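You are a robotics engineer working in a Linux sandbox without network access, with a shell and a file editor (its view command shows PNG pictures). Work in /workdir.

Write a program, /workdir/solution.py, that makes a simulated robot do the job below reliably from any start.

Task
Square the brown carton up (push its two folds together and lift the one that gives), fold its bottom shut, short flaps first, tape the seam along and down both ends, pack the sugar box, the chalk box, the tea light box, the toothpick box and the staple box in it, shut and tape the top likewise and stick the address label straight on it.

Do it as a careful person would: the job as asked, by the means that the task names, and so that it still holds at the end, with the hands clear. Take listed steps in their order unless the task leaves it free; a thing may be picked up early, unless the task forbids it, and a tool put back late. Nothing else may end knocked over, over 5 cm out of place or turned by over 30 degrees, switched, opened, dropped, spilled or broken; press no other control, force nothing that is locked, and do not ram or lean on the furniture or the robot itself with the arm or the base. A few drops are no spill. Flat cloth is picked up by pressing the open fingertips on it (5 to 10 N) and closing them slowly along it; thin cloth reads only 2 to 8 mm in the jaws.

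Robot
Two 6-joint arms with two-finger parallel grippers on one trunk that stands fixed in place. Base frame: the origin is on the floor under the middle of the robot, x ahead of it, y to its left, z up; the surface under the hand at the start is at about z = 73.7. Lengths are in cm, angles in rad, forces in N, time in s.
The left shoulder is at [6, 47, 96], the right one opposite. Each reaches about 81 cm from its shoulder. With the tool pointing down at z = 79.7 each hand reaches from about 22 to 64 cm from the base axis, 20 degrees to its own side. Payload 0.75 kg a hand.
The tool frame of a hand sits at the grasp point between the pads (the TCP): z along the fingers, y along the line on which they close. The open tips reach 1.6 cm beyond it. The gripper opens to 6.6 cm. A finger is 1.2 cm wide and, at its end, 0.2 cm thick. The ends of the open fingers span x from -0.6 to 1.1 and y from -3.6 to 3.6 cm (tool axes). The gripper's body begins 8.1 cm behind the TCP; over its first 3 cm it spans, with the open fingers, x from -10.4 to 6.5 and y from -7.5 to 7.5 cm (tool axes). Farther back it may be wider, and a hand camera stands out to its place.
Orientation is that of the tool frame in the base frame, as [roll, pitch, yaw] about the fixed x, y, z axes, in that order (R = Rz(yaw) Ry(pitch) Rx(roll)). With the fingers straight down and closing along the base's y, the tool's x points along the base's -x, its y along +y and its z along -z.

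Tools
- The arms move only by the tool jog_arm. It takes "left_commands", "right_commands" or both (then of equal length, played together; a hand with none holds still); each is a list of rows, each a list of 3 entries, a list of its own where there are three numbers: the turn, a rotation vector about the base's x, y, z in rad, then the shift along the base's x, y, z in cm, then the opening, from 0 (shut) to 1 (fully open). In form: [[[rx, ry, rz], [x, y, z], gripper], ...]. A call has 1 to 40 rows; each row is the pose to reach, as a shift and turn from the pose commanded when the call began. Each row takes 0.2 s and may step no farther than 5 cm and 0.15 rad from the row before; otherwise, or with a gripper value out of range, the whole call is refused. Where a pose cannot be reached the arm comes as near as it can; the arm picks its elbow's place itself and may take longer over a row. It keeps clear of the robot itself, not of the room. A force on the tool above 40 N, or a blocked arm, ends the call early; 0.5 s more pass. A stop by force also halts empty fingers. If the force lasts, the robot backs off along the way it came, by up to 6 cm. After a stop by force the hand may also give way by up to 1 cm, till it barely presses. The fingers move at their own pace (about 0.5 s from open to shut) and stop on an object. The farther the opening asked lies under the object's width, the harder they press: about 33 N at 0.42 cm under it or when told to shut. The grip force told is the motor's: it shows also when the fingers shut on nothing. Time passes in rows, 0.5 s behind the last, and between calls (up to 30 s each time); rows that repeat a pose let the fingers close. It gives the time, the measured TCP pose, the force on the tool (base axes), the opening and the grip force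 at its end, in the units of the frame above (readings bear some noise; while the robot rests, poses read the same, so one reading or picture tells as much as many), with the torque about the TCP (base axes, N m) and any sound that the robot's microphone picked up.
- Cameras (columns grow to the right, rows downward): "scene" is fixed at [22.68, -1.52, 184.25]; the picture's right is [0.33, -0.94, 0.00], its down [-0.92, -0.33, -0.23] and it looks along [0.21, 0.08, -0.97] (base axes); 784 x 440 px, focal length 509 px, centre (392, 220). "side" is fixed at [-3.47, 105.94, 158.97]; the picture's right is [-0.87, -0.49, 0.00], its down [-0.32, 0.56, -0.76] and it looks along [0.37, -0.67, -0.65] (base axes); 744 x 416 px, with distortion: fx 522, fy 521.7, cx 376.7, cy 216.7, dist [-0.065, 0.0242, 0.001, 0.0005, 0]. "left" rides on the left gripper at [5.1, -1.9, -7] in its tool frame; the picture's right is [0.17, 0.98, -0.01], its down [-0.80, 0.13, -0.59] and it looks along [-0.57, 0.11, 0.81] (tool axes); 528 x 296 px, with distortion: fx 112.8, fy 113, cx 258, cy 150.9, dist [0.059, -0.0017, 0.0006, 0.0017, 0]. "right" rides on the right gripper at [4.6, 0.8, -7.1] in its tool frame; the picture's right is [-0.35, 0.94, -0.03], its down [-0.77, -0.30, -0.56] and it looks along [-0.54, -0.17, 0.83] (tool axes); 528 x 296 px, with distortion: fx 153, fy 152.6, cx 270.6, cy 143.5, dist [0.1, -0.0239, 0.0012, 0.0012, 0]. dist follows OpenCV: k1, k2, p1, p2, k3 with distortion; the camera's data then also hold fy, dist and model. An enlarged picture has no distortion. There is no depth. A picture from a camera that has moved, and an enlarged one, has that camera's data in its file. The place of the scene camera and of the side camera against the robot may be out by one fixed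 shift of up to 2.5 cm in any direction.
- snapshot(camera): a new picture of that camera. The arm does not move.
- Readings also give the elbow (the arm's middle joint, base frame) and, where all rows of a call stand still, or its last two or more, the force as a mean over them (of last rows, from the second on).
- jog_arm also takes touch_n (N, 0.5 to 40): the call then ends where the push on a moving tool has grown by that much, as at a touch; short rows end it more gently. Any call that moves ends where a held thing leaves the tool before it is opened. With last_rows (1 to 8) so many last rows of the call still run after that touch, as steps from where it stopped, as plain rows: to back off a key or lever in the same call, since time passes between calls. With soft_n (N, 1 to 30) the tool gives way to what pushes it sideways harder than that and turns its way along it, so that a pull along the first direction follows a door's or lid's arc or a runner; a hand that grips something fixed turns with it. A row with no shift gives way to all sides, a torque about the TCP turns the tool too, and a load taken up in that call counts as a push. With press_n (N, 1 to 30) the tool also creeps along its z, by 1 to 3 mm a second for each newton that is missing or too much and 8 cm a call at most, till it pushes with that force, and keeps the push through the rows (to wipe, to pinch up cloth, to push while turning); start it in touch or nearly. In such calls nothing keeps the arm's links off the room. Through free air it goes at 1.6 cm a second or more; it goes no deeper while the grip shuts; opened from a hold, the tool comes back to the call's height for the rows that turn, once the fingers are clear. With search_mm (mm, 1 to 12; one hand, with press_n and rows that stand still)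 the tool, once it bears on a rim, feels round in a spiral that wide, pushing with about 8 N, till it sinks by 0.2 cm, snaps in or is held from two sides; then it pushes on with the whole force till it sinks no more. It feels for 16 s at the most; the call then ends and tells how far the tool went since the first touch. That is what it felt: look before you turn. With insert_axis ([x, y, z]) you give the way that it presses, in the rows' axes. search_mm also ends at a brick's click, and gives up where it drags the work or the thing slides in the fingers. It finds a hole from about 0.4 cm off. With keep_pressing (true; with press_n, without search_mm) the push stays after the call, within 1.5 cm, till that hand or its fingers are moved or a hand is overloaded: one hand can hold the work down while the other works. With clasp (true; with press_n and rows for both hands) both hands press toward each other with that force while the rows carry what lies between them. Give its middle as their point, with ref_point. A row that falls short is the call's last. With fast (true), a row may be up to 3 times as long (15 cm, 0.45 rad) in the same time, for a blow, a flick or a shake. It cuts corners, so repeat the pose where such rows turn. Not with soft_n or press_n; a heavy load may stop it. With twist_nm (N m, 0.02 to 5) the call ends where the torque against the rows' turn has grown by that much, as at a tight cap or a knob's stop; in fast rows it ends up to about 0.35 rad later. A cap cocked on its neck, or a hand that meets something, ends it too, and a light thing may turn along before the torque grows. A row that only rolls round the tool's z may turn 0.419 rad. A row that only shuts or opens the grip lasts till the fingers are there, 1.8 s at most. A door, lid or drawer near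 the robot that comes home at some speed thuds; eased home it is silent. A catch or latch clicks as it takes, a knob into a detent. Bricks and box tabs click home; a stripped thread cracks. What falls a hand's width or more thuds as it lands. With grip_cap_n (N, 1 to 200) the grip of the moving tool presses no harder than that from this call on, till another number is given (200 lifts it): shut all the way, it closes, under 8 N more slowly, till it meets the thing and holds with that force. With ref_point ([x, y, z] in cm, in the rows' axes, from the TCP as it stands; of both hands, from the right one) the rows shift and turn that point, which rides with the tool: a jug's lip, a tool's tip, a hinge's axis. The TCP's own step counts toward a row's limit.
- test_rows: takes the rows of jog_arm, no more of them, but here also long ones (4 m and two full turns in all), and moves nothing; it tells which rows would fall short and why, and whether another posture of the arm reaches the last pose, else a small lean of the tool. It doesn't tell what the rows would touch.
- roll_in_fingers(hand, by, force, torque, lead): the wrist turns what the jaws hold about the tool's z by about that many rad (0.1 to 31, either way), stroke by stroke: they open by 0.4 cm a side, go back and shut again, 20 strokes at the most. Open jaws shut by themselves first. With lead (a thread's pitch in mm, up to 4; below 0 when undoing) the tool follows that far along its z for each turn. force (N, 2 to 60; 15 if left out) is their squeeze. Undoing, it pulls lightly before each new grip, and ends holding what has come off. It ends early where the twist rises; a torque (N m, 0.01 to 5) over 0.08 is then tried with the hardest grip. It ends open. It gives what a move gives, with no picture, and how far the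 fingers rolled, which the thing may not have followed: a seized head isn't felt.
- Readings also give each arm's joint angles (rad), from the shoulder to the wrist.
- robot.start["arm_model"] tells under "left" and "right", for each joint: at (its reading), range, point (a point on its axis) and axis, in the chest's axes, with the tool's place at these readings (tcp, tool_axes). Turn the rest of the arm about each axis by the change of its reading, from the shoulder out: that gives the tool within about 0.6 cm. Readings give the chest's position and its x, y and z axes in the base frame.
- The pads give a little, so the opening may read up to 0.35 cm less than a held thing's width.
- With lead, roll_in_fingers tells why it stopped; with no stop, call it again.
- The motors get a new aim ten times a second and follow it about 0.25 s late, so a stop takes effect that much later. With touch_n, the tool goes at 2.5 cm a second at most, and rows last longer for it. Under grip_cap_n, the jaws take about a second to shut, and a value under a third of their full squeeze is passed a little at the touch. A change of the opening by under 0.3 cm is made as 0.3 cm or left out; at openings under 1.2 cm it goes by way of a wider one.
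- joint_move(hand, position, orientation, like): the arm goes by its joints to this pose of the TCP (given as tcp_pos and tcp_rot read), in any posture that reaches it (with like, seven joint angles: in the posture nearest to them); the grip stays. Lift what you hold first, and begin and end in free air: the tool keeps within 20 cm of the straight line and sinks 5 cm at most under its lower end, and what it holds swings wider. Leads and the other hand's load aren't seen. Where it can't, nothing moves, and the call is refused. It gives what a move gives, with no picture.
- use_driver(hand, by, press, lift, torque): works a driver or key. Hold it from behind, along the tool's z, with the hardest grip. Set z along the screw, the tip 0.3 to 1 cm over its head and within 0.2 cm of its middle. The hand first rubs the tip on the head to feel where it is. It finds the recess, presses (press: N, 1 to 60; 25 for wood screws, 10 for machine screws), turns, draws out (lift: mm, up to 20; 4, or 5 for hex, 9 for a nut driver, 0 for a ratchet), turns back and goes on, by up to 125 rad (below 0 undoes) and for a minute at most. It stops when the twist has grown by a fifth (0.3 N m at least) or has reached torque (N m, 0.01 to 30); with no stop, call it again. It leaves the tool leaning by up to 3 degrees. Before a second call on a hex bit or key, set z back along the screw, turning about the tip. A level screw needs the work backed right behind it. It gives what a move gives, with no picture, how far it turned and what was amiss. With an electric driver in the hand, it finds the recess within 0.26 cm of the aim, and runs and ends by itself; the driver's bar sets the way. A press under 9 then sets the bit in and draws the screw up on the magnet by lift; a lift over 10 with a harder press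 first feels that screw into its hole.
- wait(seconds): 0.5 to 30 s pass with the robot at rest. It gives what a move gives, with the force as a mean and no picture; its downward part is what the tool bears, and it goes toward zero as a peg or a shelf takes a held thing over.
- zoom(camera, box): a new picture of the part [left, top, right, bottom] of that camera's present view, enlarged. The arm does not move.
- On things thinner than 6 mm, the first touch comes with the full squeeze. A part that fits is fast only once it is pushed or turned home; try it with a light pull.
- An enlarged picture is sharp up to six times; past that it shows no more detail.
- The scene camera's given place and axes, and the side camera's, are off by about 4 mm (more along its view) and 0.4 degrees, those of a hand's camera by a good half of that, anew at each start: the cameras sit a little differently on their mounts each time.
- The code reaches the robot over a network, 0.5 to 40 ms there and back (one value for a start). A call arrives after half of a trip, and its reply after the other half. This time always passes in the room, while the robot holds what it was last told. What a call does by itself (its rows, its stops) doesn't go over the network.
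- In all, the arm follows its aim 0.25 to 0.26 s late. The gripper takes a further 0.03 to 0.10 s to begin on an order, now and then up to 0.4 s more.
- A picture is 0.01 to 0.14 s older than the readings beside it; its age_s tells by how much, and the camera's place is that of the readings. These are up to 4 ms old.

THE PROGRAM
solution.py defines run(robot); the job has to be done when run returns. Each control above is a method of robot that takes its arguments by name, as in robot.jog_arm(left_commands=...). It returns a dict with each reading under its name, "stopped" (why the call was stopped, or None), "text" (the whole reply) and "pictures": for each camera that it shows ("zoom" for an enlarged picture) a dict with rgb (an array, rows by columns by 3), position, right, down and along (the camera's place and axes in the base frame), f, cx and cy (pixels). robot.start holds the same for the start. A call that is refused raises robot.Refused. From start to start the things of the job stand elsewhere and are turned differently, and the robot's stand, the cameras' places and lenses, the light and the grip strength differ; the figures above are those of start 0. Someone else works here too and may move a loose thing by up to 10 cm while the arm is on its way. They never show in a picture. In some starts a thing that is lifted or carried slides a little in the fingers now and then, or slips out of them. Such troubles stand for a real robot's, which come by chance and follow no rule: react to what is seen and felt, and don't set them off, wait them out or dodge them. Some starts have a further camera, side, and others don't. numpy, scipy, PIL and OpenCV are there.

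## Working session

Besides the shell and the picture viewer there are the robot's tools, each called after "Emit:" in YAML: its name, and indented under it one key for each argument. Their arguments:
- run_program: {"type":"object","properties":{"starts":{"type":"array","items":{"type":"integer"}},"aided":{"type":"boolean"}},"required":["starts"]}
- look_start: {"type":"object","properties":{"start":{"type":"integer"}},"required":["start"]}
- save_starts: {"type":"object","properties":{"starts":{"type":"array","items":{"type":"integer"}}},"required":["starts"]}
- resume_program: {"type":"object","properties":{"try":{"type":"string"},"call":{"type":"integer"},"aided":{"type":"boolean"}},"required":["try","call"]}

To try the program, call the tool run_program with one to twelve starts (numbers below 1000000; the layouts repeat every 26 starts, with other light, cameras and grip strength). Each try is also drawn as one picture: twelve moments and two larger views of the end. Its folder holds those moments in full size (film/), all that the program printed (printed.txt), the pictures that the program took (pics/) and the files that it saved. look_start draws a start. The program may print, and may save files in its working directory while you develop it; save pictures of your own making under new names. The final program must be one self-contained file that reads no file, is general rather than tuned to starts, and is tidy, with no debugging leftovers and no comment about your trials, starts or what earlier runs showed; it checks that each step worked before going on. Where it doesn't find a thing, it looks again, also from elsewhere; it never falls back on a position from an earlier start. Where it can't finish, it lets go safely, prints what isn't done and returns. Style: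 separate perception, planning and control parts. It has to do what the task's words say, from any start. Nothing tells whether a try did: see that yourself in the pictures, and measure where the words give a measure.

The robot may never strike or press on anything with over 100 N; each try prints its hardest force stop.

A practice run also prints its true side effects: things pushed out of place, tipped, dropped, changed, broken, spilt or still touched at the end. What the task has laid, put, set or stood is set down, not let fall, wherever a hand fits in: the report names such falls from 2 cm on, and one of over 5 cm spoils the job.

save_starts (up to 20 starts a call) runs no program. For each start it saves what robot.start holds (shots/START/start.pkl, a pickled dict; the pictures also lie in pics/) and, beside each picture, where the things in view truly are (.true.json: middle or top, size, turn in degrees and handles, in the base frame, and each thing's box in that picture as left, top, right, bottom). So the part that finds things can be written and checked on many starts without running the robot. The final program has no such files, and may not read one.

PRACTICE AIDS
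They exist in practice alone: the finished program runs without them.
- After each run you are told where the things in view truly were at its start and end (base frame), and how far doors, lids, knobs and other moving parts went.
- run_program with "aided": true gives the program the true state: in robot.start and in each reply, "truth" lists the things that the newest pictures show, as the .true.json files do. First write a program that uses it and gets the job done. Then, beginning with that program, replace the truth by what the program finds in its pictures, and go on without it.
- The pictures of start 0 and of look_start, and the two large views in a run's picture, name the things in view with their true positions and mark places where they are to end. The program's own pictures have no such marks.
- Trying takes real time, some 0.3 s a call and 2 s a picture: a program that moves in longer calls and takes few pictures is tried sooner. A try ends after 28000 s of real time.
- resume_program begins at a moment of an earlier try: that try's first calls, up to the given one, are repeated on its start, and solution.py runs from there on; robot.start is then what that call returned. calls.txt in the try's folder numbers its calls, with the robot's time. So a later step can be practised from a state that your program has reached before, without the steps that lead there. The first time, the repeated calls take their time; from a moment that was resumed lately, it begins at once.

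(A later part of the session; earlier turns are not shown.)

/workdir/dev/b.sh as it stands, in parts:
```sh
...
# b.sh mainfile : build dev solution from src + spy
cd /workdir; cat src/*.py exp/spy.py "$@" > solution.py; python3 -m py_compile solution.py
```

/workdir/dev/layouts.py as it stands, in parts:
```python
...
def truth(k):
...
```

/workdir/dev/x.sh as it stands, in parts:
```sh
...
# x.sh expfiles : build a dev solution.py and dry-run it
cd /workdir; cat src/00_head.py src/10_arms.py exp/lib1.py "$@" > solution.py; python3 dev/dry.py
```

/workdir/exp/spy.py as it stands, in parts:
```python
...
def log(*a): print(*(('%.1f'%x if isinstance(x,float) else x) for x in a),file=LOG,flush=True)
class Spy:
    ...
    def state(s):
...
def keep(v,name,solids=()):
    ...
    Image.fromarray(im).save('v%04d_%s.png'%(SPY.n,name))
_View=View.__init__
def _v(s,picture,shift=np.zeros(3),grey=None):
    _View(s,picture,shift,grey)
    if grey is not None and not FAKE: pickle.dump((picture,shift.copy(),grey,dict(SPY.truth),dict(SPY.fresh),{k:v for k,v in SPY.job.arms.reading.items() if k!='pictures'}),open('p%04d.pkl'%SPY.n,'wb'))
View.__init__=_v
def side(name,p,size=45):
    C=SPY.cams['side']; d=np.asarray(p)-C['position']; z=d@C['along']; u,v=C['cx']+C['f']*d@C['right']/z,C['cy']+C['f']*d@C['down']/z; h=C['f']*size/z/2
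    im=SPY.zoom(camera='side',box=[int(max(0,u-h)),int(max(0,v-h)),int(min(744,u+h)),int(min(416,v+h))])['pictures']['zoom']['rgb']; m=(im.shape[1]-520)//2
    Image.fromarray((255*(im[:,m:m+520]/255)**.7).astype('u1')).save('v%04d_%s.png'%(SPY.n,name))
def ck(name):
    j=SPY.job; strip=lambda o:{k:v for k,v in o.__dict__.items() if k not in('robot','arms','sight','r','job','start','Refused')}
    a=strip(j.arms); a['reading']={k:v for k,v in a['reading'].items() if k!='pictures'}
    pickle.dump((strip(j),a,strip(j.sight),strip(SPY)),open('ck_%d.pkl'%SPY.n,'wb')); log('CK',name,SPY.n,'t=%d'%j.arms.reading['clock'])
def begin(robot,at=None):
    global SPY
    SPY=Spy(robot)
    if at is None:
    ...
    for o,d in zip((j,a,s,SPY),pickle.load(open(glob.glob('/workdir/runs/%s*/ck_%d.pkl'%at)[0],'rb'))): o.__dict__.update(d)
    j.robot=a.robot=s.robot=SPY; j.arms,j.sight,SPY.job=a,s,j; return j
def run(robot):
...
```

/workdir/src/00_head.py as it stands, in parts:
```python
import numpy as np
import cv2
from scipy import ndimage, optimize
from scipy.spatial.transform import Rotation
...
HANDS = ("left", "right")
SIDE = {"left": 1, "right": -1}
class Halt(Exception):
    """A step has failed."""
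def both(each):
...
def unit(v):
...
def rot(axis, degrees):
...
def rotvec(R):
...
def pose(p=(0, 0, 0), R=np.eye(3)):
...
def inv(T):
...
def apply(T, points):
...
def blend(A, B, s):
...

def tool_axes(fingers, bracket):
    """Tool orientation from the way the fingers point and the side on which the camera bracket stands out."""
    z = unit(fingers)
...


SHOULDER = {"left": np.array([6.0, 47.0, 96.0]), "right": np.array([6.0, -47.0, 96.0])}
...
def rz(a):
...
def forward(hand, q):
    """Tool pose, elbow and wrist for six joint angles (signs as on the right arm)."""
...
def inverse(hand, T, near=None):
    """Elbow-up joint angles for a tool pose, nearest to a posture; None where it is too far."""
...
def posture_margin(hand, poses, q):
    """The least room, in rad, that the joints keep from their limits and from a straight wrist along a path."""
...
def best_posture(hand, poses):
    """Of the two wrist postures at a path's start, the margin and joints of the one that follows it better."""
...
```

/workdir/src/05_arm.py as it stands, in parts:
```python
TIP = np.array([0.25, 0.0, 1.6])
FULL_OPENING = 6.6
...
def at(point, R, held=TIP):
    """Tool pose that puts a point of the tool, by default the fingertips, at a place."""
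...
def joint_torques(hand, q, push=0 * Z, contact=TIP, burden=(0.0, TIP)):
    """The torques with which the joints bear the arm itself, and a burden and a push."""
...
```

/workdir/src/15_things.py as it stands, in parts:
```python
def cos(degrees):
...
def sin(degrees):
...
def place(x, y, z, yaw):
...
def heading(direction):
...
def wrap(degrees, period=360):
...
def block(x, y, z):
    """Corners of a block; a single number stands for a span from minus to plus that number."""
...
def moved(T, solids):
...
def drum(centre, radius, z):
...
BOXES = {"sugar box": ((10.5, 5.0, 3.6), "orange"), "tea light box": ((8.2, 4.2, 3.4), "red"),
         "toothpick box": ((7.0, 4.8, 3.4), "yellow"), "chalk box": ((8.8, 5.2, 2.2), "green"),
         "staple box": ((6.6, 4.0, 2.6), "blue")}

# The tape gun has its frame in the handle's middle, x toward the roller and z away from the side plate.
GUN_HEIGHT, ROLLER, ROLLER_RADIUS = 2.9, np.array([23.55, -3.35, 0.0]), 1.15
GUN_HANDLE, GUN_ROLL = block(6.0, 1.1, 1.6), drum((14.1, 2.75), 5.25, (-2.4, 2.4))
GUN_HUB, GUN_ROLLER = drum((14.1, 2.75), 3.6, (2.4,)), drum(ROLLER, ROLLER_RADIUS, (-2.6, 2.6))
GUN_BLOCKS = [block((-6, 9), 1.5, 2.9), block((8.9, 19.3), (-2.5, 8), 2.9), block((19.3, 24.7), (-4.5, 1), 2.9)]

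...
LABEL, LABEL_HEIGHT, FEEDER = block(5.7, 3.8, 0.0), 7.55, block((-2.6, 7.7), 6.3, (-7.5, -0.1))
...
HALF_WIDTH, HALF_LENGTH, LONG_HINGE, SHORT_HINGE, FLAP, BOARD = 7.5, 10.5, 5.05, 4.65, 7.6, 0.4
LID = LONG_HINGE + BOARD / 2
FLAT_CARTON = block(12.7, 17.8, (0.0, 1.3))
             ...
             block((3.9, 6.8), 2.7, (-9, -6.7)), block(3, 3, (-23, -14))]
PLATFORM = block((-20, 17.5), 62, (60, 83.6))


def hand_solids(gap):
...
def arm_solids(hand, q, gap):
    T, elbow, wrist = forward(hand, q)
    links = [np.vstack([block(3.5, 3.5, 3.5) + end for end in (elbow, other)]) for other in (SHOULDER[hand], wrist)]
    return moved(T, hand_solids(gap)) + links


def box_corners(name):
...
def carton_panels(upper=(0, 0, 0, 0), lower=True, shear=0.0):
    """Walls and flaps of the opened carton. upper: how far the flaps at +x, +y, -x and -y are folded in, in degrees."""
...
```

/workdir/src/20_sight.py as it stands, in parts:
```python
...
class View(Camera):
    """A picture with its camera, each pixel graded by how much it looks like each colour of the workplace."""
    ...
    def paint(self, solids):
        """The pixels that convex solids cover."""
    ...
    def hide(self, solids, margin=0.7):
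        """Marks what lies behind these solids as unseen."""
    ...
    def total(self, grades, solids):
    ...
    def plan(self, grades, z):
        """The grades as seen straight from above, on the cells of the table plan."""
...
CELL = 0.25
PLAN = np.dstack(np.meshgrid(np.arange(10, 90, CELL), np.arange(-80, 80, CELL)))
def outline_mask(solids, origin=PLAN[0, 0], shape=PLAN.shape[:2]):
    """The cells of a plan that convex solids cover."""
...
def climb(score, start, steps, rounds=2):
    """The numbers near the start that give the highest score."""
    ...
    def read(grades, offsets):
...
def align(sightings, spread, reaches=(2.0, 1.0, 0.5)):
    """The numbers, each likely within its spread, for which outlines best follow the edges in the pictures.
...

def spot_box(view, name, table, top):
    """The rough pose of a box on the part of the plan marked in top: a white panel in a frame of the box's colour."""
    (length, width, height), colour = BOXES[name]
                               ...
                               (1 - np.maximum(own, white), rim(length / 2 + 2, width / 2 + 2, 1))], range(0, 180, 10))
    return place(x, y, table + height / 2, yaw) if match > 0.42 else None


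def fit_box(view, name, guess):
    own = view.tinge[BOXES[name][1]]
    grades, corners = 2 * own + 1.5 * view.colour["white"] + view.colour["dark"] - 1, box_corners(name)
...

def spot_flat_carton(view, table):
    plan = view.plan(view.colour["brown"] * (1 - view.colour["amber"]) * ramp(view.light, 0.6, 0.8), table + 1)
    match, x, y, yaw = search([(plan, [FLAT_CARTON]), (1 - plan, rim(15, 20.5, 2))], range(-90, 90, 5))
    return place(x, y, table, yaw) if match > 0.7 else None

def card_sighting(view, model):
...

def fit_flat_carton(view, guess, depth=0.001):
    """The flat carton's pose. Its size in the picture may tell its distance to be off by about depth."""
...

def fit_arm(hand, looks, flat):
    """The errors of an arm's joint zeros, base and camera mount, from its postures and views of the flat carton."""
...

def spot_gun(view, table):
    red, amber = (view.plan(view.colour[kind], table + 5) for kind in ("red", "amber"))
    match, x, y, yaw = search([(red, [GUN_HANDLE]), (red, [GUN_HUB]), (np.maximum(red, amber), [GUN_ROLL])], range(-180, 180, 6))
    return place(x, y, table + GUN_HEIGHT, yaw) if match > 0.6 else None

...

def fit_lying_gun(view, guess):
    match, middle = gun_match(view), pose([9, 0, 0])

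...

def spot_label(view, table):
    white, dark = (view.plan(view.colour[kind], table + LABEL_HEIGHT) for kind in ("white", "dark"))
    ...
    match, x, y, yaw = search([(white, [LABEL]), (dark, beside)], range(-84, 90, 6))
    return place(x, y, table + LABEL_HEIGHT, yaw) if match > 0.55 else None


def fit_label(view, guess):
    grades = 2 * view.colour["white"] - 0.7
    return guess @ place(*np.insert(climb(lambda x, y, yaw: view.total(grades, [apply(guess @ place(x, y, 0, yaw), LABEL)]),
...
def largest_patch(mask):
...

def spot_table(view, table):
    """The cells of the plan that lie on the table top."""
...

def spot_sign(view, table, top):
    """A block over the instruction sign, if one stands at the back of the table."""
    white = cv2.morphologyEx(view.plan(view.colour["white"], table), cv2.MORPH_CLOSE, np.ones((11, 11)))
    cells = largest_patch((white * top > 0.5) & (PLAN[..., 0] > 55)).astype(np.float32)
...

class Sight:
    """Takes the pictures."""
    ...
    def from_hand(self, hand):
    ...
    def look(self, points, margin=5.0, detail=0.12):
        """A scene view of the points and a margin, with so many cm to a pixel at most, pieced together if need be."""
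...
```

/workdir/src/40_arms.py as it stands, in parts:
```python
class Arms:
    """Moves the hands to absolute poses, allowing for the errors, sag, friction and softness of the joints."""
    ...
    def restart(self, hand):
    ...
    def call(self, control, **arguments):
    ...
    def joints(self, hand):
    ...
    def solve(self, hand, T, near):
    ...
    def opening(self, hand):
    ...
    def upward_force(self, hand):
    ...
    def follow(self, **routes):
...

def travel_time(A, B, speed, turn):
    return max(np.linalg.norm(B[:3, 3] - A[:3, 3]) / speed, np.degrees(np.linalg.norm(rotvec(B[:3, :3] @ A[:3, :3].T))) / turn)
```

View /workdir/view/a.png

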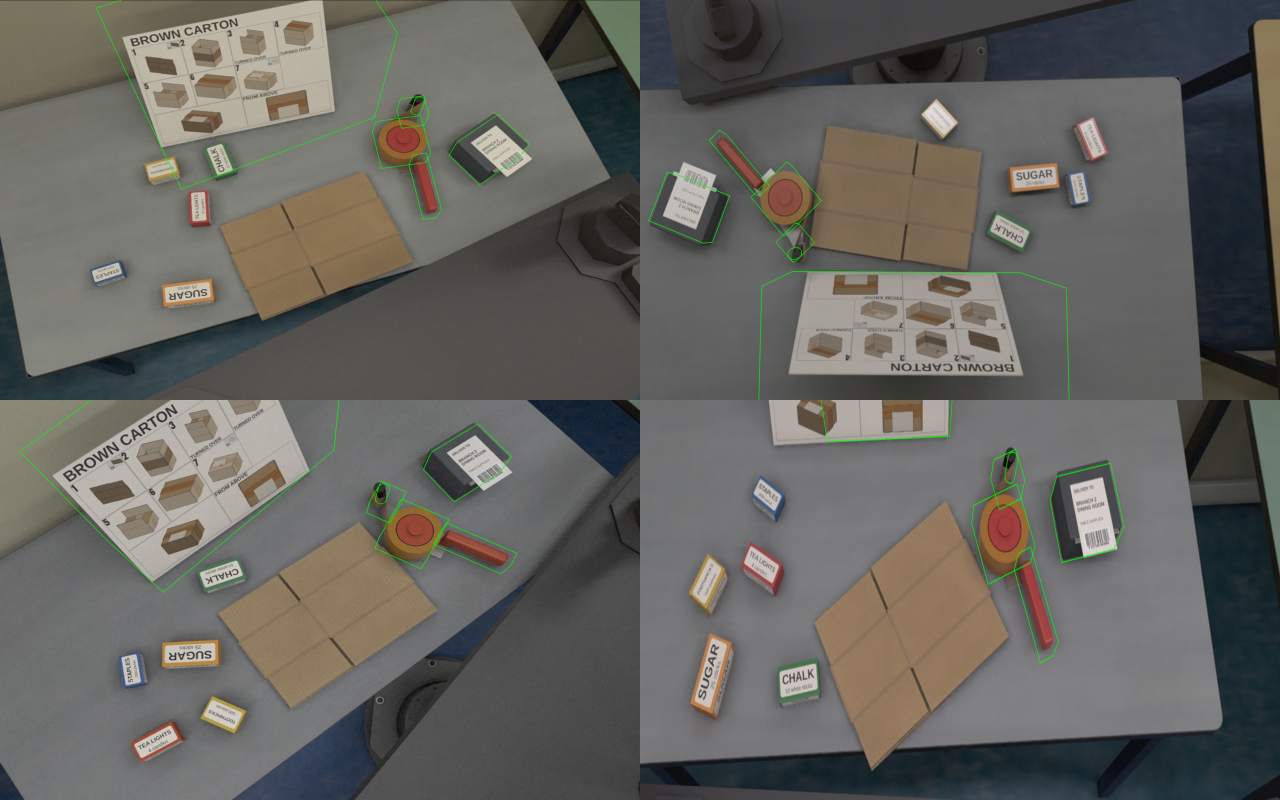

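```bash
cd /workdir && python3 - <<'E'
s=open('src/15_things.py').read()
s=s.replace("block(6.0, 1.1, 1.6), drum((14.1, 2.75), 5.25, (-2.4, 2.4))","block((-6, 6.9), 1.05, 1.6), drum((13.0, 2.5), 5.5, (-2.4, 2.4))").replace("drum((14.1, 2.75), 3.6, (2.4,))","drum((13.0, 2.5), 3.75, (2.4,))")
s=s.replace("[block((-6, 9), 1.5, 2.9), block((8.9, 19.3), (-2.5, 8), 2.9), block((19.3, 24.7), (-4.5, 1), 2.9)]","""[block((-6, 8), 1.3, 2.9), block((18, 24.7), (-4.5, 1), 2.9),
              *(apply(place(13.0, 2.5, 0, yaw), block(5.4, 2.2, 2.9)) for yaw in range(0, 180, 45))]""")
s=s.replace("""    links = [np.vstack([block(3.5, 3.5, 3.5) + end for end in (elbow, other)]) for other in (SHOULDER[hand], wrist)]
""","""    links = [apply(pose(elbow, tool_axes(end - elbow, rz(q[0]) @ Y)), block(3.5, 3, (-3, 32))) for end in (SHOULDER[hand], wrist)]
""")
s=s.replace("PLATFORM = block((-20, 17.5), 62, (60, 83.6))\n","PLATFORM = block((-20, 17.5), 62, (60, 83.6))\n")
open('src/15_things.py','w').write(s)
s=open('src/20_sight.py').read()
a=s.index('    white = cv2.morphologyEx(view.plan'); b=s.index('class Sight')
s=s[:a]+'''    white = ndimage.binary_fill_holes(view.plan(view.colour["white"], table) * top * (PLAN[..., 0] > 55) > 0.3)
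    cells = largest_patch(white).astype(np.float32)
    if len(cells) * CELL ** 2 < 80:
        return []
    yaw = wrap(cv2.minAreaRect(cells)[2], 90)
    back, along = (cells @ rz(np.radians(yaw))[:2, :2]).T
    foot = along[back < back.min() + 3]
    return [apply(place(0, 0, table, yaw) @ pose(back.min() * X, rot(Y, 22)), block((0, 8), (foot.min(), foot.max()), (0, 26)))]


'''+s[b:]
s=s.replace('''def fit_arm(''','''def fit_carton(view, guess, shape, spread=()):
    """The pose of the opened carton near a guess, and the further numbers that its shape takes. None if it isn't there."""
    rest, grades = [0] * len(spread), (2 * view.colour["brown"] - view.colour["amber"] - 1) * view.open
    solids = shape(*rest)
    x, y, yaw = climb(lambda x, y, yaw: view.total(grades, moved(guess @ place(x, y, 0, yaw), solids)), [0, 0, 0], [3, 3, 8], 1)
    guess = guess @ place(x, y, 0, yaw)
    sighting = card_sighting(view, lambda x, y, yaw, *more: moved(guess @ place(x, y, 0, yaw), shape(*more)))
    (x, y, yaw, *more), agreed = align([sighting], [2, 2, 6, *spread])
    found = guess @ place(x, y, 0, yaw)
    return (found, more) if agreed > 25 and view.total(grades - 0.6 * view.open, moved(found, shape(*more))) > 0 else None


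def fit_arm(''')
for f in ('fit_box(view, name, guess):\n','fit_lying_gun(view, guess):\n','fit_label(view, guess):\n'): pass
# merge spot_ and fit_ into find_
s=s.replace('''def spot_box(view, name, table, top):
    """The rough pose of''','''def find_box(view, name, table, top):
    """The pose of''').replace("return place(x, y, table + height / 2, yaw) if","return fit_box(view, name, place(x, y, table + height / 2, yaw)) if")
s=s.replace("def spot_flat_carton(view, table):","def find_flat_carton(view, table, depth=0.001):").replace("return place(x, y, table, yaw) if","return fit_flat_carton(view, place(x, y, table, yaw), depth) if").replace("def fit_flat_carton(view, guess, depth=0.001)","def fit_flat_carton(view, guess, depth)")
s=s.replace("def spot_gun(","def find_gun(").replace("return place(x, y, table + GUN_HEIGHT, yaw) if","return fit_lying_gun(view, place(x, y, table + GUN_HEIGHT, yaw)) if")
s=s.replace("def spot_label(","def find_label(").replace("return place(x, y, table + LABEL_HEIGHT, yaw) if","return fit_label(view, place(x, y, table + LABEL_HEIGHT, yaw)) if")
s=s.replace("def spot_table(","def find_table(").replace("def spot_sign(","def find_sign(")
open('src/20_sight.py','w').write(s)
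s=open('src/00_head.py').read()
s=s.replace("import numpy as np\nimport cv2\n","from functools import lru_cache\nfrom itertools import product\n\nimport cv2\nimport numpy as np\n")
s=s.replace('''def tool_axes(''','''def travel_time(A, B, speed, turn):
    return max(np.linalg.norm(B[:3, 3] - A[:3, 3]) / speed, np.degrees(np.linalg.norm(rotvec(B[:3, :3] @ A[:3, :3].T))) / turn)


def apart(A, B):
    return np.linalg.norm(A[:3, 3] - B[:3, 3])


def tool_axes(''')
open('src/00_head.py','w').write(s)
s=open('src/40_arms.py').read(); s=s[:s.index('\n\ndef travel_time')]; open('src/40_arms.py','w').write(s)
s=open('exp/spy.py').read()
a=s.index('_View=View'); b=s.index('def side(')
s=s[:a]+'''_View=View.__init__
def _v(s,picture,correction=pose(),grey=None):
    _View(s,picture,correction,grey)
    if SPY.job is not None:
        SPY.view=s; pickle.dump((picture,correction.copy(),grey,dict(SPY.truth),dict(SPY.fresh),{k:v for k,v in SPY.job.arms.reading.items() if k!='pictures'},SPY.job.arms.solids(),both(SPY.job.arms.pose)),open('p%04d.pkl'%SPY.n,'wb'))
View.__init__=_v
_fc=fit_carton
def fit_carton(view,guess,shape,spread=()):
    r=_fc(view,guess,shape,spread); keep(view,'carton',moved(r[0],shape(*r[1])) if r else moved(guess,shape(*[0]*len(spread))))
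    if r:
        c=SPY.fresh.get('brown carton'); D=inv(guess)@r[0]; e=''
        if c and abs(wrap(c['tilt'],180))<20: E=inv(r[0])@place(*c['centre'],c['yaw']+90); e='err %.1f %.1f %.0f'%(E[0,3]-7.7*np.sign(E[0,3]),E[1,3],wrap(heading(E[:3,0]),180))
        log('  fit#%d'%SPY.n,D[:2,3],'%.0f'%heading(D[:3,0]),np.round(r[1]).astype(int),e,SPY.state().split(' C')[0])
    else: log('  fit#%d None'%SPY.n,SPY.state())
    return r
'''+s[b:]
s=s.replace("'start','Refused')","'start','Refused','view','overview')").replace("    j.robot=a.robot=s.robot=SPY;","    j.robot=a.robot=s.robot=SPY; s.arms=a; j.overview=None;")
s=s.replace("[1:8]","[2:9]").replace("def side(name,p,size=45):\n","def side(name,p,size=45):\n    if 'side' not in SPY.cams: return\n")
open('exp/spy.py','w').write(s)
E
cat > src/30_plan.py <<'E'


DOWN = tool_axes(-Z, X)
TUCKED = np.array([-0.35, 1.7])  # shoulder and elbow with the hand held high and near
SHOULDER_TORQUE = 11.0


class Workplace:
    """What is known of the things on the table."""

    def __init__(self):
        self.table, self.top, self.sign, self.feeder, self.carton = None, None, [], [], []
        self.boxes, self.gun, self.label = {}, None, None

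    def solids(self, *without):
        if self.table is None:
            return [PLATFORM, block((15, 100), 90, (60, 83))]
        parts = {name: [apply(T, box_corners(name))] for name, T in self.boxes.items()}
        parts.update(table=[block((15, 100), 90, (self.table - 5, self.table))], platform=[PLATFORM], sign=self.sign,
                     feeder=self.feeder, carton=self.carton, gun=[] if self.gun is None else moved(self.gun, GUN_BLOCKS))
        return [solid for name, solids in parts.items() if name not in without for solid in solids]

    def bears(self, solids):
        return not (outline_mask(solids) > self.top).any()


def lattice(solids, spacing=1.8):
    """Points that fill six-sided solids."""
    points = []
    for solid in solids:
        grid = solid.reshape(2, 2, 2, 3)
        for axis in range(3):
            a, b = np.moveaxis(grid, axis, 0)
            grid = np.linspace(a, b, int(np.linalg.norm(b - a, axis=-1).max() / spacing) + 2, axis=axis)
        points.append(grid.reshape(-1, 3))
    return np.vstack(points)


def distance(points, blocks):
    """The least distance from points to blocks, below zero inside of them."""
    least = np.inf
    for corners in blocks:
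        edges = corners[[4, 2, 1]] - corners[0]
        out = np.abs((points - corners.mean(axis=0)) @ unit(edges).T) - np.linalg.norm(edges, axis=1) / 2
        least = min(least, np.min(np.linalg.norm(np.maximum(out, 0), axis=1) + np.minimum(out.max(axis=1), 0)))
    return least


@lru_cache(maxsize=None)
def hand_points(gap):
    return lattice(hand_solids(gap))


def clearance(poses, gap, blocks, load=()):
    points = np.vstack([hand_points(gap), *load])
    return distance(np.vstack([apply(T, points) for T in poses]), blocks)


def reachable(hand, poses, burden=(0.0, TIP), margin=0.08):
    return best_posture(hand, poses)[0] > margin and \
        all(abs(sum(joint_torques(hand, inverse(hand, T), burden=burden))[1]) < SHOULDER_TORQUE for T in poses)


def first(options, missing):
    for option in options:
        return option
    raise Halt(missing)


def joint_steps(hand, corners):
    """Postures, a row's step apart, along straight lines through the joints' space."""
    steps = [corners[0]]
    for a, b in zip(corners, corners[1:]):
        eighths = [forward(hand, q)[0] for q in np.linspace(a, b, 9)]
        rows = max(np.abs(b - a).max() / 0.16, 8 * max(travel_time(A, B, 20, 32) for A, B in zip(eighths, eighths[1:])) / 0.2)
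        steps += list(np.linspace(a, b, int(np.ceil(rows)) + 1)[1:])
    return steps


def route(hand, start, path, gap, blocks, load=()):
    """Postures that lead clear of the blocks to the beginning of a path, in a posture that can follow it."""
    best, goal = best_posture(hand, path)
    if best == -1:
        raise Halt(f"the {hand} hand cannot reach {path[-1][:3, 3].round()}")
    nearest = wrap(inverse(hand, path[0], start), 2 * np.pi)
    if posture_margin(hand, path, nearest) > min(best, 0.15) - 0.01:
        goal = nearest
    ways = []
    for tuck in (0, 0.12, 0.25, 0.5, 1):
        steps = joint_steps(hand, [start, *(np.r_[q[0], q[1:3] + tuck * (TUCKED - q[1:3]), q[3:]] for q in (start, goal)), goal])
        poses = [forward(hand, q)[0] for q in steps]
        rooms = [clearance([T], gap, blocks, load) for T in poses]
        needs = [min(4, *(rooms[end] - 0.3 + 0.25 * apart(T, poses[end]) for end in (0, -1))) for T in poses]
        ways.append((min(np.subtract(rooms, needs)), steps))
        if ways[-1][0] >= 0:
            break
    return max(ways, key=lambda way: way[0])[1]


def parked(hand):
    return at([10, SIDE[hand] * 76, 106], tool_axes(-Z, SIDE[hand] * Y))


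def viewpoints(hand, target, blocks, count=8):
    """Poses, as unlike one another as may be, from which a hand's camera sees a target."""
    options = []
    for bearing, tilt, span, roll in product(range(0, 360, 45), (22, 48), (17, 28), range(0, 360, 45)):
        R = rot(Z, bearing) @ rot(Y, tilt) @ DOWN @ rot(Z, roll)
        T = pose(target - span * R[:, 2], R @ rot(Y, 12))
        q = inverse(hand, T)
        if q is not None and posture_margin(hand, [T], q) > 0.25 and np.abs(q[3:]).max() < 2 and clearance([T], FULL_OPENING, blocks) > 6:
            options.append((q * [3, 2, 2, 1, 1.5, 0.5], T))
    chosen = [first(options, f"the {hand} hand has no view of the carton")]
    while len(chosen) < count:
        chosen.append(max(options, key=lambda option: min(np.linalg.norm(option[0] - q) for q, _ in chosen)))
    return [T for _, T in sorted(chosen, key=lambda option: option[0][5])]


def backed(T, by):
    return T @ pose(-by * Z)


def raised(T, by):
    return pose(by * Z) @ T


def box_grip(name, pitch=0, roll=0):
    """The tool's pose in a box's frame, holding it across its width."""
    height = BOXES[name][0][2]
    tips = max(height - 2.1, 0.55 + 3.3 * abs(sin(roll)) + 0.85 * abs(sin(pitch)))
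    return at((tips - height / 2) * Z, rot(X, roll) @ rot(Y, -pitch) @ DOWN)


def box_grasps(work, name, box, pitches=(0, 15, -15, 30, -30, 42, 52), rolls=(0, 7, -7, 14, -14)):
    """The ways, best first, in which the left hand can take a box: the tool's pose, and that in the held box's frame."""
    _, width, height = BOXES[name][0]
    for roll, pitch in product(rolls, pitches):
        if (3.3 + width / 2) * abs(sin(roll)) < height - 1.3:
            poses = [box @ place(0, 0, 0, flip) @ box_grip(name, pitch, roll) for flip in (0, 180)]
            for T in sorted(poses, key=lambda T: T[:3, 0] @ (T[:3, 3] - SHOULDER["left"])):
                path = [backed(T, 6), T, raised(T, 5)]
                if reachable("left", path) and clearance(path[:2], FULL_OPENING, work.solids(name)) > 0.4:
                    yield T, box_grip(name, pitch)


def needed_room(flat):
    """Where the carton and the hands on it need the table free."""
    return [apply(flat, block((-8, 6), (17, 30), (0, 10))), apply(pose(flat[2, 3] * Z), block((18, 55), (-20, 22), (0, 10)))]


def free_spot(work, name, hold, room):
    """The nearest place out of the way where a held box can be set down and later be taken from straight above."""
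    box, others = work.boxes[name], work.solids(name, "table") + room
    spots = sorted(product(range(28, 56, 3), range(26, 70, 3)), key=lambda spot: np.linalg.norm(spot - box[:2, 3]))
    for (x, y), turn in product(spots, (0, 30, -30, 60, -60, 90, -90)):
        spot = place(x, y, box[2, 3], heading(np.subtract([x, y, 0], SHOULDER["left"])) + turn)
        corners = box_corners(name)
        if distance(lattice([apply(spot, corners)]), others) > 3.5 and work.bears([apply(spot, corners + 2 * np.sign(corners))]) \
                and np.hypot(*(spot[:3, 3] - SHOULDER["left"])[:2]) < 52 and reachable("left", [spot @ hold, backed(spot @ hold, 6)]) \
                and clearance([spot @ hold], FULL_OPENING, work.solids(name, "table")) > 1.5:
            return spot
    raise Halt(f"there is no free place for the {name}")


def raking(work, name):
    """A path on which the left fingers reach over a box that lies too far off and draw it nearer."""
    box, (length, width, height) = work.boxes[name], BOXES[name][0]
    outward = heading(box[:3, 3] - SHOULDER["left"])
    for side in sorted(range(0, 360, 90), key=lambda side: abs(wrap(heading(box[:3, 0]) + side - outward)))[:2]:
        edge = box @ place(0, 0, height / 2, side) @ pose((width if side % 180 else length) / 2 * X)
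        for pitch in range(20, 60, 5):
            hook = edge @ at([0.9 * np.tan(np.radians(pitch + 16)) + 0.3, 0, -0.9], rot(Y, -pitch) @ DOWN, [1.1, 0, 1.6])
            path = [raised(hook, 4), hook, pose(-9 * unit(edge[:3, 0] + 0.5 * rot(Z, outward) @ X)) @ hook]
            if reachable("left", path, margin=0.0) and clearance(path[:2], 3.0, work.solids(name, "table")) > 0.3:
                return path
    raise Halt(f"the {name} is out of reach")


FOLD_FINGER = {"left": TIP, "right": TIP - 3.3 * Y}
FOLD_GAP = {"left": 0.0, "right": FULL_OPENING}
OPENING_OUT = [(angle, max(0, (angle - 25) * 0.6)) for angle in range(40, 151, 10)]
EASING_BACK = [(angle, 15 + (angle - 100) * 1.2) for angle in range(140, 99, -10)]


def on_fold(hand, flat, start, angle, rise=0):
    """The pose of a hand that began at start on its fold, with the carton opened by an angle and its lower wall risen."""
    if hand == "left":
        y, z = 2 * HALF_LENGTH * (cos(rise) - 1), 2 * HALF_LENGTH * sin(rise) - 0.15
        lean = np.clip(3.5 * z - 3, 0, 48)
    else:
        y, z = 2 * HALF_WIDTH * (1 - cos(angle - rise)), 2 * HALF_WIDTH * sin(angle - rise) - 0.52
        lean = rise + np.clip(z - 4, 0, 5)
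    return at(apply(start, FOLD_FINGER[hand]) + y * flat[:3, 1] + z * Z, rot(flat[:3, 0], -SIDE[hand] * lean) @ start[:3, :3], FOLD_FINGER[hand])


def beside_fold(hand, flat):
    """The pose of a hand with its fingertip on the table next to its fold of the flat carton."""
    along, lean = (0, -27) if hand == "left" else (1.8, 15)
    poses = (flat @ at([along, SIDE[hand] * 18.8, 0], rot(Y, -pitch) @ rot(X, lean) @ DOWN, FOLD_FINGER[hand]) for pitch in range(0, 41, 5))
    return first((T for T in poses if reachable(hand, [T] + [on_fold(hand, flat, T, *step) for step in OPENING_OUT], margin=-0.1)
                  and inverse(hand, T)[2] > 0.6), f"the carton's {hand} fold is out of reach")


def gun_push(work, flat):
    """A path on which the right fingers push the tape gun away from the carton's fold; None if it isn't in the way."""
    start = beside_fold("right", flat)
    hand = [raised(start, up) for up in (0, 3, 6)] + [on_fold("right", flat, start, *step) for step in OPENING_OUT[:3]]
    if clearance(hand, FULL_OPENING, moved(work.gun, GUN_BLOCKS)) > 0.6:
        return None
    for far, aside, pitch in product(range(2, 12), (0, 20, -20, 40, -40, 60, -60), (0, 15, 30)):
        turn = rot(Z, heading(-flat[:3, 1]) + aside)
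        way, gun = turn @ X, moved(pose(far * turn @ X) @ work.gun, GUN_BLOCKS)
        if clearance(hand, FULL_OPENING, gun) > 1.8 and distance(lattice(gun), work.solids("gun", "table")) > 1 and work.bears(gun[1:]):
            touch = at(apply(work.gun, GUN_ROLL.mean(axis=0)) - 5.1 * way, turn @ rot(Y, pitch) @ DOWN, [-0.6, 0, 1.6])
            behind = pose(-(2 + 3 * sin(pitch)) * way) @ touch
            path = [raised(behind, 6), behind, pose(far * way) @ touch]
            if reachable("right", path):
                return path
    raise Halt("the tape gun lies in the way and has no room to go to")


BENCH = (36.0, 0.5, 45.0)  # x, y and yaw at which both hands can work on the upright carton


def lying(ground, foot=0.0, turned=0, up=0.0):
    """The carton's frame over its place on the table, as it is turned from lying on a long wall to standing."""
    return ground @ pose(((HALF_WIDTH + BOARD) * cos(turned) + foot * sin(turned) + up) * Z, rot(Y, turned - 90))


def flap_grip(hand, pitch, splay=0.0, along=3.0):
    """A hand holding its short flap, in the carton's frame."""
    s = SIDE[hand]
    return pose([0, s * HALF_LENGTH, SHORT_HINGE], rot(X, -s * splay)) @ at([along, s * BOARD / 2, 4.8], rot(Y, pitch) @ DOWN)


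def short_flap_push(hand, angle, radius=5.0):
    s = SIDE[hand]
    R = rot(Y, np.interp(angle, [40, 100], [-18, 0])) @ rot(X, -s * np.interp(angle, [0, 40, 90, 135], [12, 20, 20, 6]))
    return at(apply(pose([0, s * HALF_LENGTH, SHORT_HINGE], rot(X, s * angle)), [0, s * BOARD, radius]),
              R @ tool_axes(-Z, [cos(35), s * sin(35), 0]))


def spanning(up):
    """The open right hand with a fingertip on each short flap."""
    return at([-0.8, 0.95, 3.3 + up], rot(Y, np.interp(up, [3, 8], [0, -15])) @ rot(X, 16) @ DOWN)


def far_flap_grip(angle, back=0.0, up=0.0):
    return pose([HALF_WIDTH, 0, LONG_HINGE + up], rot(Y, -angle)) @ at([BOARD / 2, 7.8 + back, 5.8], tool_axes([0, -cos(15), -sin(15)], -Z))


def near_flap_push(angle, radius=5.6):
    lean = np.interp(angle, [10, 65], [18, 35])
    R = rot(Z, -45) @ tool_axes([0, sin(lean), -cos(lean)], -Z)
    return at(apply(pose([-HALF_WIDTH, 8.5, LONG_HINGE], rot(Y, angle)), [-BOARD / 2, 0, radius]), R, [-0.6, -3.3 * np.sign(R[0, 1]), 1.6])
E
cat > src/50_job.py <<'E'


def check(condition, failure):
    if not condition:
        raise Halt(failure)


class Job:
    """The steps of the job."""

    def __init__(self, robot):
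        self.arms, self.work = Arms(robot), Workplace()
        self.sight, self.overview = Sight(robot, self.arms), None
        self.flat = self.tube = self.carton = self.gun_home = None
        self.foot = LONG_HINGE + FLAP

    def travel(self, load=(), **paths):
        """Brings the hands through free air to the beginnings of their paths."""
        arms, blocks = self.arms, self.work.solids()
        for hand in set(HANDS) - set(paths):
            blocks = blocks + moved(arms.base[hand], arm_solids(hand, arms.joints(hand), arms.opening(hand)))
        arms.follow(**{hand: route(hand, arms.solve(hand, arms.aim[hand], arms.joints(hand)), [inv(arms.base[hand]) @ T for T in path],
                                   arms.gap[hand], moved(inv(arms.base[hand]), blocks), load) for hand, path in paths.items()})

    def park(self, *hands):
        away = {hand: [parked(hand)] for hand in hands or HANDS if apart(self.arms.aim[hand], parked(hand)) > 4}
        if away:
            self.travel(**away)

    def look_over_table(self):
        self.park()
        self.overview = self.sight.look([block((22, 78), (-72, 66), (74, 78))], 0, 0.1)
        return self.overview

    def views(self):
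        yield self.overview
        yield self.look_over_table()
        for hand, y in product(HANDS, (45, 15)):
            self.travel(**{hand: [pose([38, SIDE[hand] * y, 104], DOWN)]})
            view = self.sight.from_hand(hand)
            self.park()
            yield view

    def seek(self, name, find):
        """Finds a thing in the latest overview, else in a new one, else from the hands."""
        return first((T for T in map(find, self.views()) if T is not None), f"the {name} is nowhere to be seen")

    def seek_boxes(self, names):
        work = self.work
        work.boxes = {name: self.seek(name, lambda view: find_box(view, name, work.table, work.top)) for name in names}

    def survey(self):
        """Finds all things while the carton lies flat."""
        work = self.work
        self.look_over_table()
        self.flat = self.seek("carton", lambda view: find_flat_carton(view, *((74, 3) if work.table is None else (work.table,))))
        work.table, work.carton = self.flat[2, 3], [apply(self.flat, FLAT_CARTON)]
        work.top = find_table(self.overview, work.table)
        self.seek_boxes(BOXES)
        work.gun = self.seek("tape gun", lambda view: find_gun(view, work.table))
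        work.label = self.seek("label", lambda view: find_label(view, work.table))
        work.feeder = [apply(work.label, FEEDER)]
        others = self.overview.paint([apply(T, box_corners(name) * 1.2) for name, T in work.boxes.items()] + work.feeder)
        work.sign = find_sign(self.overview, work.table, work.top > self.overview.plan(others, work.table))

    def calibrate(self):
        """Learns where the hands truly are, and where the scene camera is, from views of the flat carton."""
        arms = self.arms
        self.survey()
        for hand in HANDS:
            found = first((found for found in map(self.measure_arm, [hand] * 3) if found), f"the {hand} arm could not be measured")
            arms.zero[hand], arms.base[hand], arms.mount[hand] = found
            arms.restart(hand)
        centring = pose(np.mean([SHOULDER[hand] - apply(arms.base[hand], SHOULDER[hand]) for hand in HANDS], axis=0))
        self.sight.correction, self.work.table = centring, self.work.table + centring[2, 3]
        for hand in HANDS:
            arms.base[hand] = centring @ arms.base[hand]
            arms.restart(hand)
        self.survey()
        self.gun_home = self.work.gun

    def measure_arm(self, hand):
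        looks, before = [], self.flat
        for T in viewpoints(hand, before[:3, 3], self.work.solids()):
            self.travel(**{hand: [T]})
            self.arms.call("wait", seconds=0.5)
            looks.append((self.arms.joints(hand), self.sight.from_hand(hand).hide([apply(self.work.gun, GUN_ROLL)], 2)))
        self.park()
        return fit_arm(hand, looks, before) if self.flat_unmoved() else None

    def flat_unmoved(self):
        now = fit_flat_carton(self.sight.look(self.work.carton), self.flat, 0.001)
        if now is not None and apart(now, self.flat) < 0.4:
            return True
        self.survey()
        return False

    def take_box(self, name, **limits):
        """Grips a box with the left hand and lifts it. Returns the tool's pose in the box's frame, or None if it didn't work."""
        arms, work = self.arms, self.work
        arms.gap["left"], hovering = FULL_OPENING, None
        for _ in range(4):
            grasp, hold = next(box_grasps(work, name, work.boxes[name], **limits), (None, None))
            if grasp is None:
                return None
            if hovering is not None and travel_time(grasp, hovering, 1.5, 17) < 1:
                break
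            self.travel(left=[backed(grasp, 6), grasp])
            arms.settle("left")
            hovering, box = grasp, find_box(self.sight.from_hand("left"), name, work.table, work.top)
            if box is None:
                return None
            work.boxes[name] = box
        stopped = arms.go("left", [backed(grasp, 4), grasp], speed=7)
        if not stopped:
            arms.go("left", gap=0, hold=4, grip_cap_n=14)
        if stopped or not self.holds_box(name):
            arms.go("left", gap=FULL_OPENING, hold=3)
            arms.go("left", backed(grasp, 6))
            return None
        arms.go("left", raised(grasp, 4.5), speed=8)
        return hold if self.holds_box(name) else None

    def holds_box(self, name):
        return abs(self.arms.opening("left") + 0.1 - BOXES[name][0][1]) < 0.45

    def set_box_aside(self, name, room):
        """Takes a box, or first draws it within reach, and sets it down on a free spot."""
        arms, work = self.arms, self.work
        if next(box_grasps(work, name, work.boxes[name]), None) is None:
            path, arms.gap["left"] = raking(work, name), 3.0
            self.travel(left=path)
            arms.settle("left")
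            arms.go("left", path[1:] + [raised(blend(path[2], path[1], 0.1), 6)], speed=6)
            return False
        hold = self.take_box(name)
        if hold is None:
            return False
        spot = free_spot(work, name, hold, room)
        self.travel(left=[raised(spot @ hold, 4.5), spot @ hold], load=[apply(inv(hold), box_corners(name))])
        if not self.holds_box(name):
            return False
        arms.go("left", raised(spot @ hold, 0.1), speed=6)
        arms.go("left", gap=FULL_OPENING, hold=2)
        arms.go("left", backed(spot @ hold, 6), grip_cap_n=200)
        work.boxes[name] = spot
        return True

    def make_room(self):
        """Moves boxes and tape gun out of the way of the hands that will open the carton."""
        arms, work = self.arms, self.work
        for _ in range(14):
            room = needed_room(self.flat)
            crowding = [name for name, T in work.boxes.items() if distance(lattice([apply(T, box_corners(name))]), room) < 0]
            crowding.sort(key=lambda name: np.linalg.norm(work.boxes[name][:3, 3] - SHOULDER["left"]))
            if crowding:
                if not self.set_box_aside(crowding[0], room):
                    self.survey()
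                continue
            path = gun_push(work, self.flat)
            if path is None:
                return
            arms.gap["right"] = 4.0
            self.travel(right=path)
            arms.go("right", path[1:] + [blend(path[2], path[1], 0.4), raised(blend(path[2], path[1], 0.4), 6)], speed=5)
            self.survey()
        raise Halt("the things round the carton could not be moved aside")

    def find_carton(self, guess, shape, spread=()):
        """Looks at the opened carton, which should be near the guess and have this shape. None if it isn't so."""
        for margin in (7, 18):
            view = self.sight.look(moved(guess, shape(*[0] * len(spread))), margin)
            found = fit_carton(view, guess, shape, spread)
            if found and apart(found[0], guess) < margin - 2:
                self.work.carton = moved(found[0], shape(*found[1]))
                return found
        return None

    def touch_folds(self):
        """Sets the left fingertips on the table against their fold and a right fingertip against the other fold."""
        arms = self.arms
        arms.gap.update(FOLD_GAP)
        for _ in range(3):
            beside = both(lambda hand: beside_fold(hand, self.flat))
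            self.travel(**both(lambda hand: [raised(beside[hand], 7)] + [on_fold(hand, self.flat, beside[hand], *step) for step in OPENING_OUT]))
            if self.flat_unmoved():
                break

        def tip(hand):
            return apply(arms.pose(hand), FOLD_FINGER[hand])

        arms.move(**both(lambda hand: raised(beside[hand], 0.6)), speed=8, hold=1)
        table = {}
        for _ in range(8):
            if len(table) < 2:
                arms.move(**{hand: raised(arms.aim[hand], -0.35) for hand in HANDS if hand not in table})
                table = {hand: tip(hand)[2] for hand in HANDS if arms.upward_force(hand) > 7} | table
        check(len(table) == 2, "the fingertips did not find the table")
        wanted = table["right"] + 0.85
        arms.move(raised(beside["left"], table["left"] - self.work.table - 0.2), raised(beside["right"], wanted - self.work.table - 0.35), speed=2)
        for _ in range(10):
            if wanted - tip("right")[2] > 0.06:
                arms.shift("right", max(0.1, 0.7 * (wanted - tip("right")[2])) * Z)
        arms.drag["right"] *= 0
        arms.go("right", swung("right", 2.6 / (tip("right") - SHOULDER["right"])[0]) @ arms.aim["right"], speed=2)
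        return both(lambda hand: at(tip(hand), beside[hand][:3, :3], FOLD_FINGER[hand]))

    def square_up(self):
        """Pushes the folds together, lifts the one that gives, and bends the creases so far that the carton stays square."""
        arms = self.arms
        starts = self.touch_folds()

        def squeeze(steps, force, speed=4):
            paths = both(lambda hand: [on_fold(hand, self.flat, starts[hand], *step) for step in steps])
            way = unit(apply(paths["right"][-1], FOLD_FINGER["right"]) - apply(paths["left"][-1], TIP))
            return arms.move(**paths, push=both(lambda hand: SIDE[hand] * force * way), speed=speed)

        stages = [([(2,)], 6), ([(6,)], 18), ([(14,), (22,)], 18, 3), ([(30, 3)], 4), (OPENING_OUT[:3], 2), (OPENING_OUT[3:], 1), (EASING_BACK, 0)]
        any(squeeze(*stage) for stage in stages)
        arms.move(**both(lambda hand: pose(6 * SIDE[hand] * self.flat[:3, 1]) @ arms.aim[hand]), push=both(lambda _: 0 * Z), speed=3, hold=3)
        arms.move(**both(lambda hand: raised(arms.aim[hand], 10)))
        found = self.find_carton(self.flat @ pose(8.5 * Y), lambda shear: moved(raised(lying(pose()), HALF_WIDTH * (cos(shear) - 1)), carton_panels(shear=shear)), [10])
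        check(found and abs(found[1][0]) < 20, "the carton did not stay square")
        self.tube = found[0]

    def grip_flaps(self, paths):
        """Goes along the paths, shuts the fingers and checks that each hand has a flap."""
        self.arms.move(**paths, speed=7)
        self.arms.move(gap=dict.fromkeys(paths, 0), hold=4, grip_cap_n=200)
        check(all(0.08 < self.arms.opening(hand) < 0.9 for hand in paths), "a flap was missed")

    def stand_up(self):
        """Takes the lying carton by the two short flaps that face the robot and stands it on the bench place."""
        arms, tube, table = self.arms, self.tube, self.work.table
        middle, bench = pose([35, 0, table]), place(*BENCH[:2], table + self.foot, BENCH[2])
        grips = both(lambda hand: lying(tube) @ flap_grip(hand, 38))
        turning = both(lambda hand: [lying(blend(tube, middle, turned / 90), self.foot, turned, 2) @ flap_grip(hand, 38, turned / 6)
                                     for turned in range(0, 91, 15)])
        arms.gap.update(both(lambda _: 4.5))
        self.travel(**both(lambda hand: [pose(10 * SIDE[hand] * tube[:3, 1] + 8 * Z) @ backed(grips[hand], 7), backed(grips[hand], 7), *turning[hand]]))
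        self.grip_flaps(both(lambda hand: [backed(grips[hand], 7), grips[hand]]))
        arms.move(**turning, speed=8)
        upright = lying(middle, self.foot, 90, 0.5)
        arms.move(**both(lambda hand: upright @ flap_grip(hand, 38, 15)), speed=3)
        arms.move(gap=both(lambda _: 3.5), hold=3)
        holds = both(lambda hand: flap_grip(hand, -15, 5, 1))
        self.grip_flaps(both(lambda hand: upright @ holds[hand]))
        arms.move(**both(lambda hand: [raised(blend(upright, raised(bench, 0.5), share), up) @ holds[hand]
                                       for share, up in ((0, 1.5), (0.33, 1.5), (0.66, 1.5), (1, 1.5), (1, 0.2))]), speed=8)
        arms.move(gap=both(lambda _: 3), hold=3)
        arms.move(**both(lambda hand: raised(bench @ holds[hand], 4.5)), speed=6)
        self.carton = bench
        self.see_carton((0, -8, 0, -8))

    def see_carton(self, flaps):
        """Finds the upright carton, whose upper flaps should stand at about these angles, and returns their angles."""
        found = self.find_carton(self.carton, lambda shear, *more: carton_panels(np.add(flaps, more), self.foot > LID + 1, shear), [4] + [25] * 4)
        check(found, "the carton does not stand as it should")
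        self.carton = found[0]
        return np.add(flaps, found[1][1:])

    def fold_short_flaps(self):
        """Folds both short flaps well past shut, so that they stay mostly down."""
        arms, carton = self.arms, self.carton

        def pushing(*angles, up=0.0):
            return both(lambda hand: [raised(carton @ short_flap_push(hand, angle), up) for angle in angles])

        arms.move(**pushing(-20, up=4.5), gap=both(lambda _: 0), speed=8)
        arms.move(**pushing(-20), speed=8)
        for angles in ((0, 20, 40), (60, 80, 100), (120, 135)):
            arms.move(**pushing(*angles), push=both(lambda hand: -3 * (SIDE[hand] * cos(angles[-1]) * carton[:3, 1] + sin(angles[-1]) * Z)), speed=8)
        arms.call("wait", seconds=12)
        arms.move(**pushing(120, 90), push=both(lambda _: 0 * Z), speed=8)
        arms.move(**pushing(60), speed=8)
        arms.move(**pushing(20, up=5), speed=8)
        self.see_carton((0, 70, 0, 70))

    def fold_long_flaps(self):
        """Holds the short flaps down, folds the far long flap over them, then the near one over all three."""
        arms, carton = self.arms, self.carton

        def far(*how):
            return carton @ far_flap_grip(*how)

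        def near(angle, up=0.0):
            return raised(carton @ near_flap_push(angle), up)

        arms.shift("left", 8 * carton[:3, 1], gap=5)
        self.travel(left=[far(0, 8, 4), far(0), far(40), far(80)])
        arms.move([far(0, 8, 4), far(0, 5)], [carton @ spanning(10), carton @ spanning(8)], gap={"right": FULL_OPENING})
        self.grip_flaps({"left": far(0)})
        arms.go("right", carton @ spanning(0), speed=6)
        arms.go("left", [far(15), far(30), far(45)], speed=5)
        arms.move([far(45), far(68)], [carton @ spanning(4), carton @ spanning(10)], speed=6)
        arms.go("left", far(80))
        self.work.carton = moved(carton, carton_panels((80, 90, 0, 90)))
        self.travel(right=[near(-18, 5), near(90)])
        arms.go("right", near(-18))
        for angles in ((0, 20), (40, 55), (68, 80)):
            level = 6 * cos(angles[-1]) * carton[:3, 0]
            arms.move(right=[near(angle) for angle in angles], push={"right": level - 6 * sin(angles[-1]) * Z, "left": -level}, speed=5)
        arms.move(gap={"left": 1.5}, push={"right": -9 * Z, "left": 0 * Z}, hold=2)
        arms.go("left", far(78, 6), speed=5)
        arms.go("right", [near(85), near(90, -0.4)], speed=3, push=-18 * Z)
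        arms.go("left", pose(8 * Z + 4 * carton[:3, 0]) @ far(40, 10))
        arms.call("wait", seconds=12)
        arms.go("right", [near(90, 3), near(90, 9)], speed=5, push=0 * Z)
        self.work.carton = moved(carton, carton_panels((50, 85, 50, 85)))
        self.park()
        self.see_carton((50, 85, 50, 85))
E
cat >> src/30_plan.py <<'E'


def swung(hand, angle):
    """The turn of a whole arm about its first joint."""
    return pose(SHOULDER[hand], rz(angle)) @ pose(-SHOULDER[hand])
E
cat > exp/m2.py <<'E'
def main(robot):
    j=begin(robot); A=j.arms
    j.calibrate(); log('cal',*[np.degrees(A.zero[h]) for h in HANDS],j.sight.correction[:3,3],'box err',np.mean([SPY.truth[n]['centre']-T[:3,3] for n,T in j.work.boxes.items() if n in SPY.truth],0)); ck('cal')
    j.make_room(); ck('room')
    j.square_up(); ck('square')
    j.stand_up(); ck('stood')
    j.fold_short_flaps(); ck('short')
    j.fold_long_flaps(); ck('long')
E
cat > /tmp/t.py <<'E'
exec(open('/workdir/dev/env.py').read())
exec(open('/workdir/dev/work.py').read())
for k in range(26):
    w,F=workplace(k); o=[k]
    try:
        o+=[len(viewpoints(h,F[:3,3],w.solids())) for h in HANDS] if k in(0,21) else []
        o+=['%d'%np.degrees(np.arcsin(beside_fold(h,F)[2,0])) for h in HANDS]; room=needed_room(F)
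        for n in sorted(BOXES,key=lambda n:np.linalg.norm(w.boxes[n][:3,3]-SHOULDER['left'])):
            cr=distance(lattice([apply(w.boxes[n],box_corners(n))]),room)<0; g=next(box_grasps(w,n,w.boxes[n]),None); v=next(box_grasps(w,n,w.boxes[n],(0,),(0,)),None)
            if g is None: p=raking(w,n); o.append(n[:2]+'*'*int(cr)+':rake%d'%np.degrees(np.arccos(-p[0][2,2])))
            elif cr or v is None: w.boxes[n]=free_spot(w,n,g[1],room); o.append(n[:2]+'*'*int(cr)+':%d'%np.degrees(np.arccos(-g[0][2,2])))
        p=gun_push(w,F); o+=['GUN%.0f'%apart(p[1],p[2])] if p else []
    except Halt as e: o.append(e)
    print(*o,end=' | ')
E
cat dev/layouts.py | head -14; python3 -c "
import sys; sys.path.insert(0,'dev')
from layouts import truth
for k in range(26):
    t=truth(k); print(k,[n[:8] for n in ('red tape gun','address label','brown carton inside','sugar box','chalk box','tea light box','toothpick box','staple box') if n not in t],end='')
print([n for n in t if 'carton' not in n])"
```

```text
import json,glob,numpy as np,cv2,sys
sys.path.insert(0,'/workdir/dev')
from mont import mont
def truth(k):
    T={}
    for f in glob.glob('/workdir/shots/%d/pics/*.true.json'%k):
        d=json.load(open(f)); d=d if isinstance(d,list) else d['things']
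        T.update({t['name']:t for t in d})
    return T
if __name__=='__main__':
  ims=[]
  for k in range(26):
    T=truth(k);im=np.full((200,400,3),255,np.uint8)
    px=lambda p:np.c_[(62-np.array(p)[:,1])*3,(80-np.array(p)[:,0])*3].astype(np.int32)
0 []1 []2 []3 ['red tape']4 ['red tape']5 ['red tape']6 ['red tape']7 ['red tape']8 ['red tape']9 ['red tape']10 ['red tape']11 ['red tape']12 ['red tape']13 ['red tape']14 []15 ['red tape']16 []17 ['red tape']18 []19 ['red tape']20 ['red tape']21 []22 []23 ['red tape']24 ['red tape']25 []['sugar box', 'chalk box', 'tea light box', 'toothpick box', 'staple box', 'address label', 'red tape gun']
```

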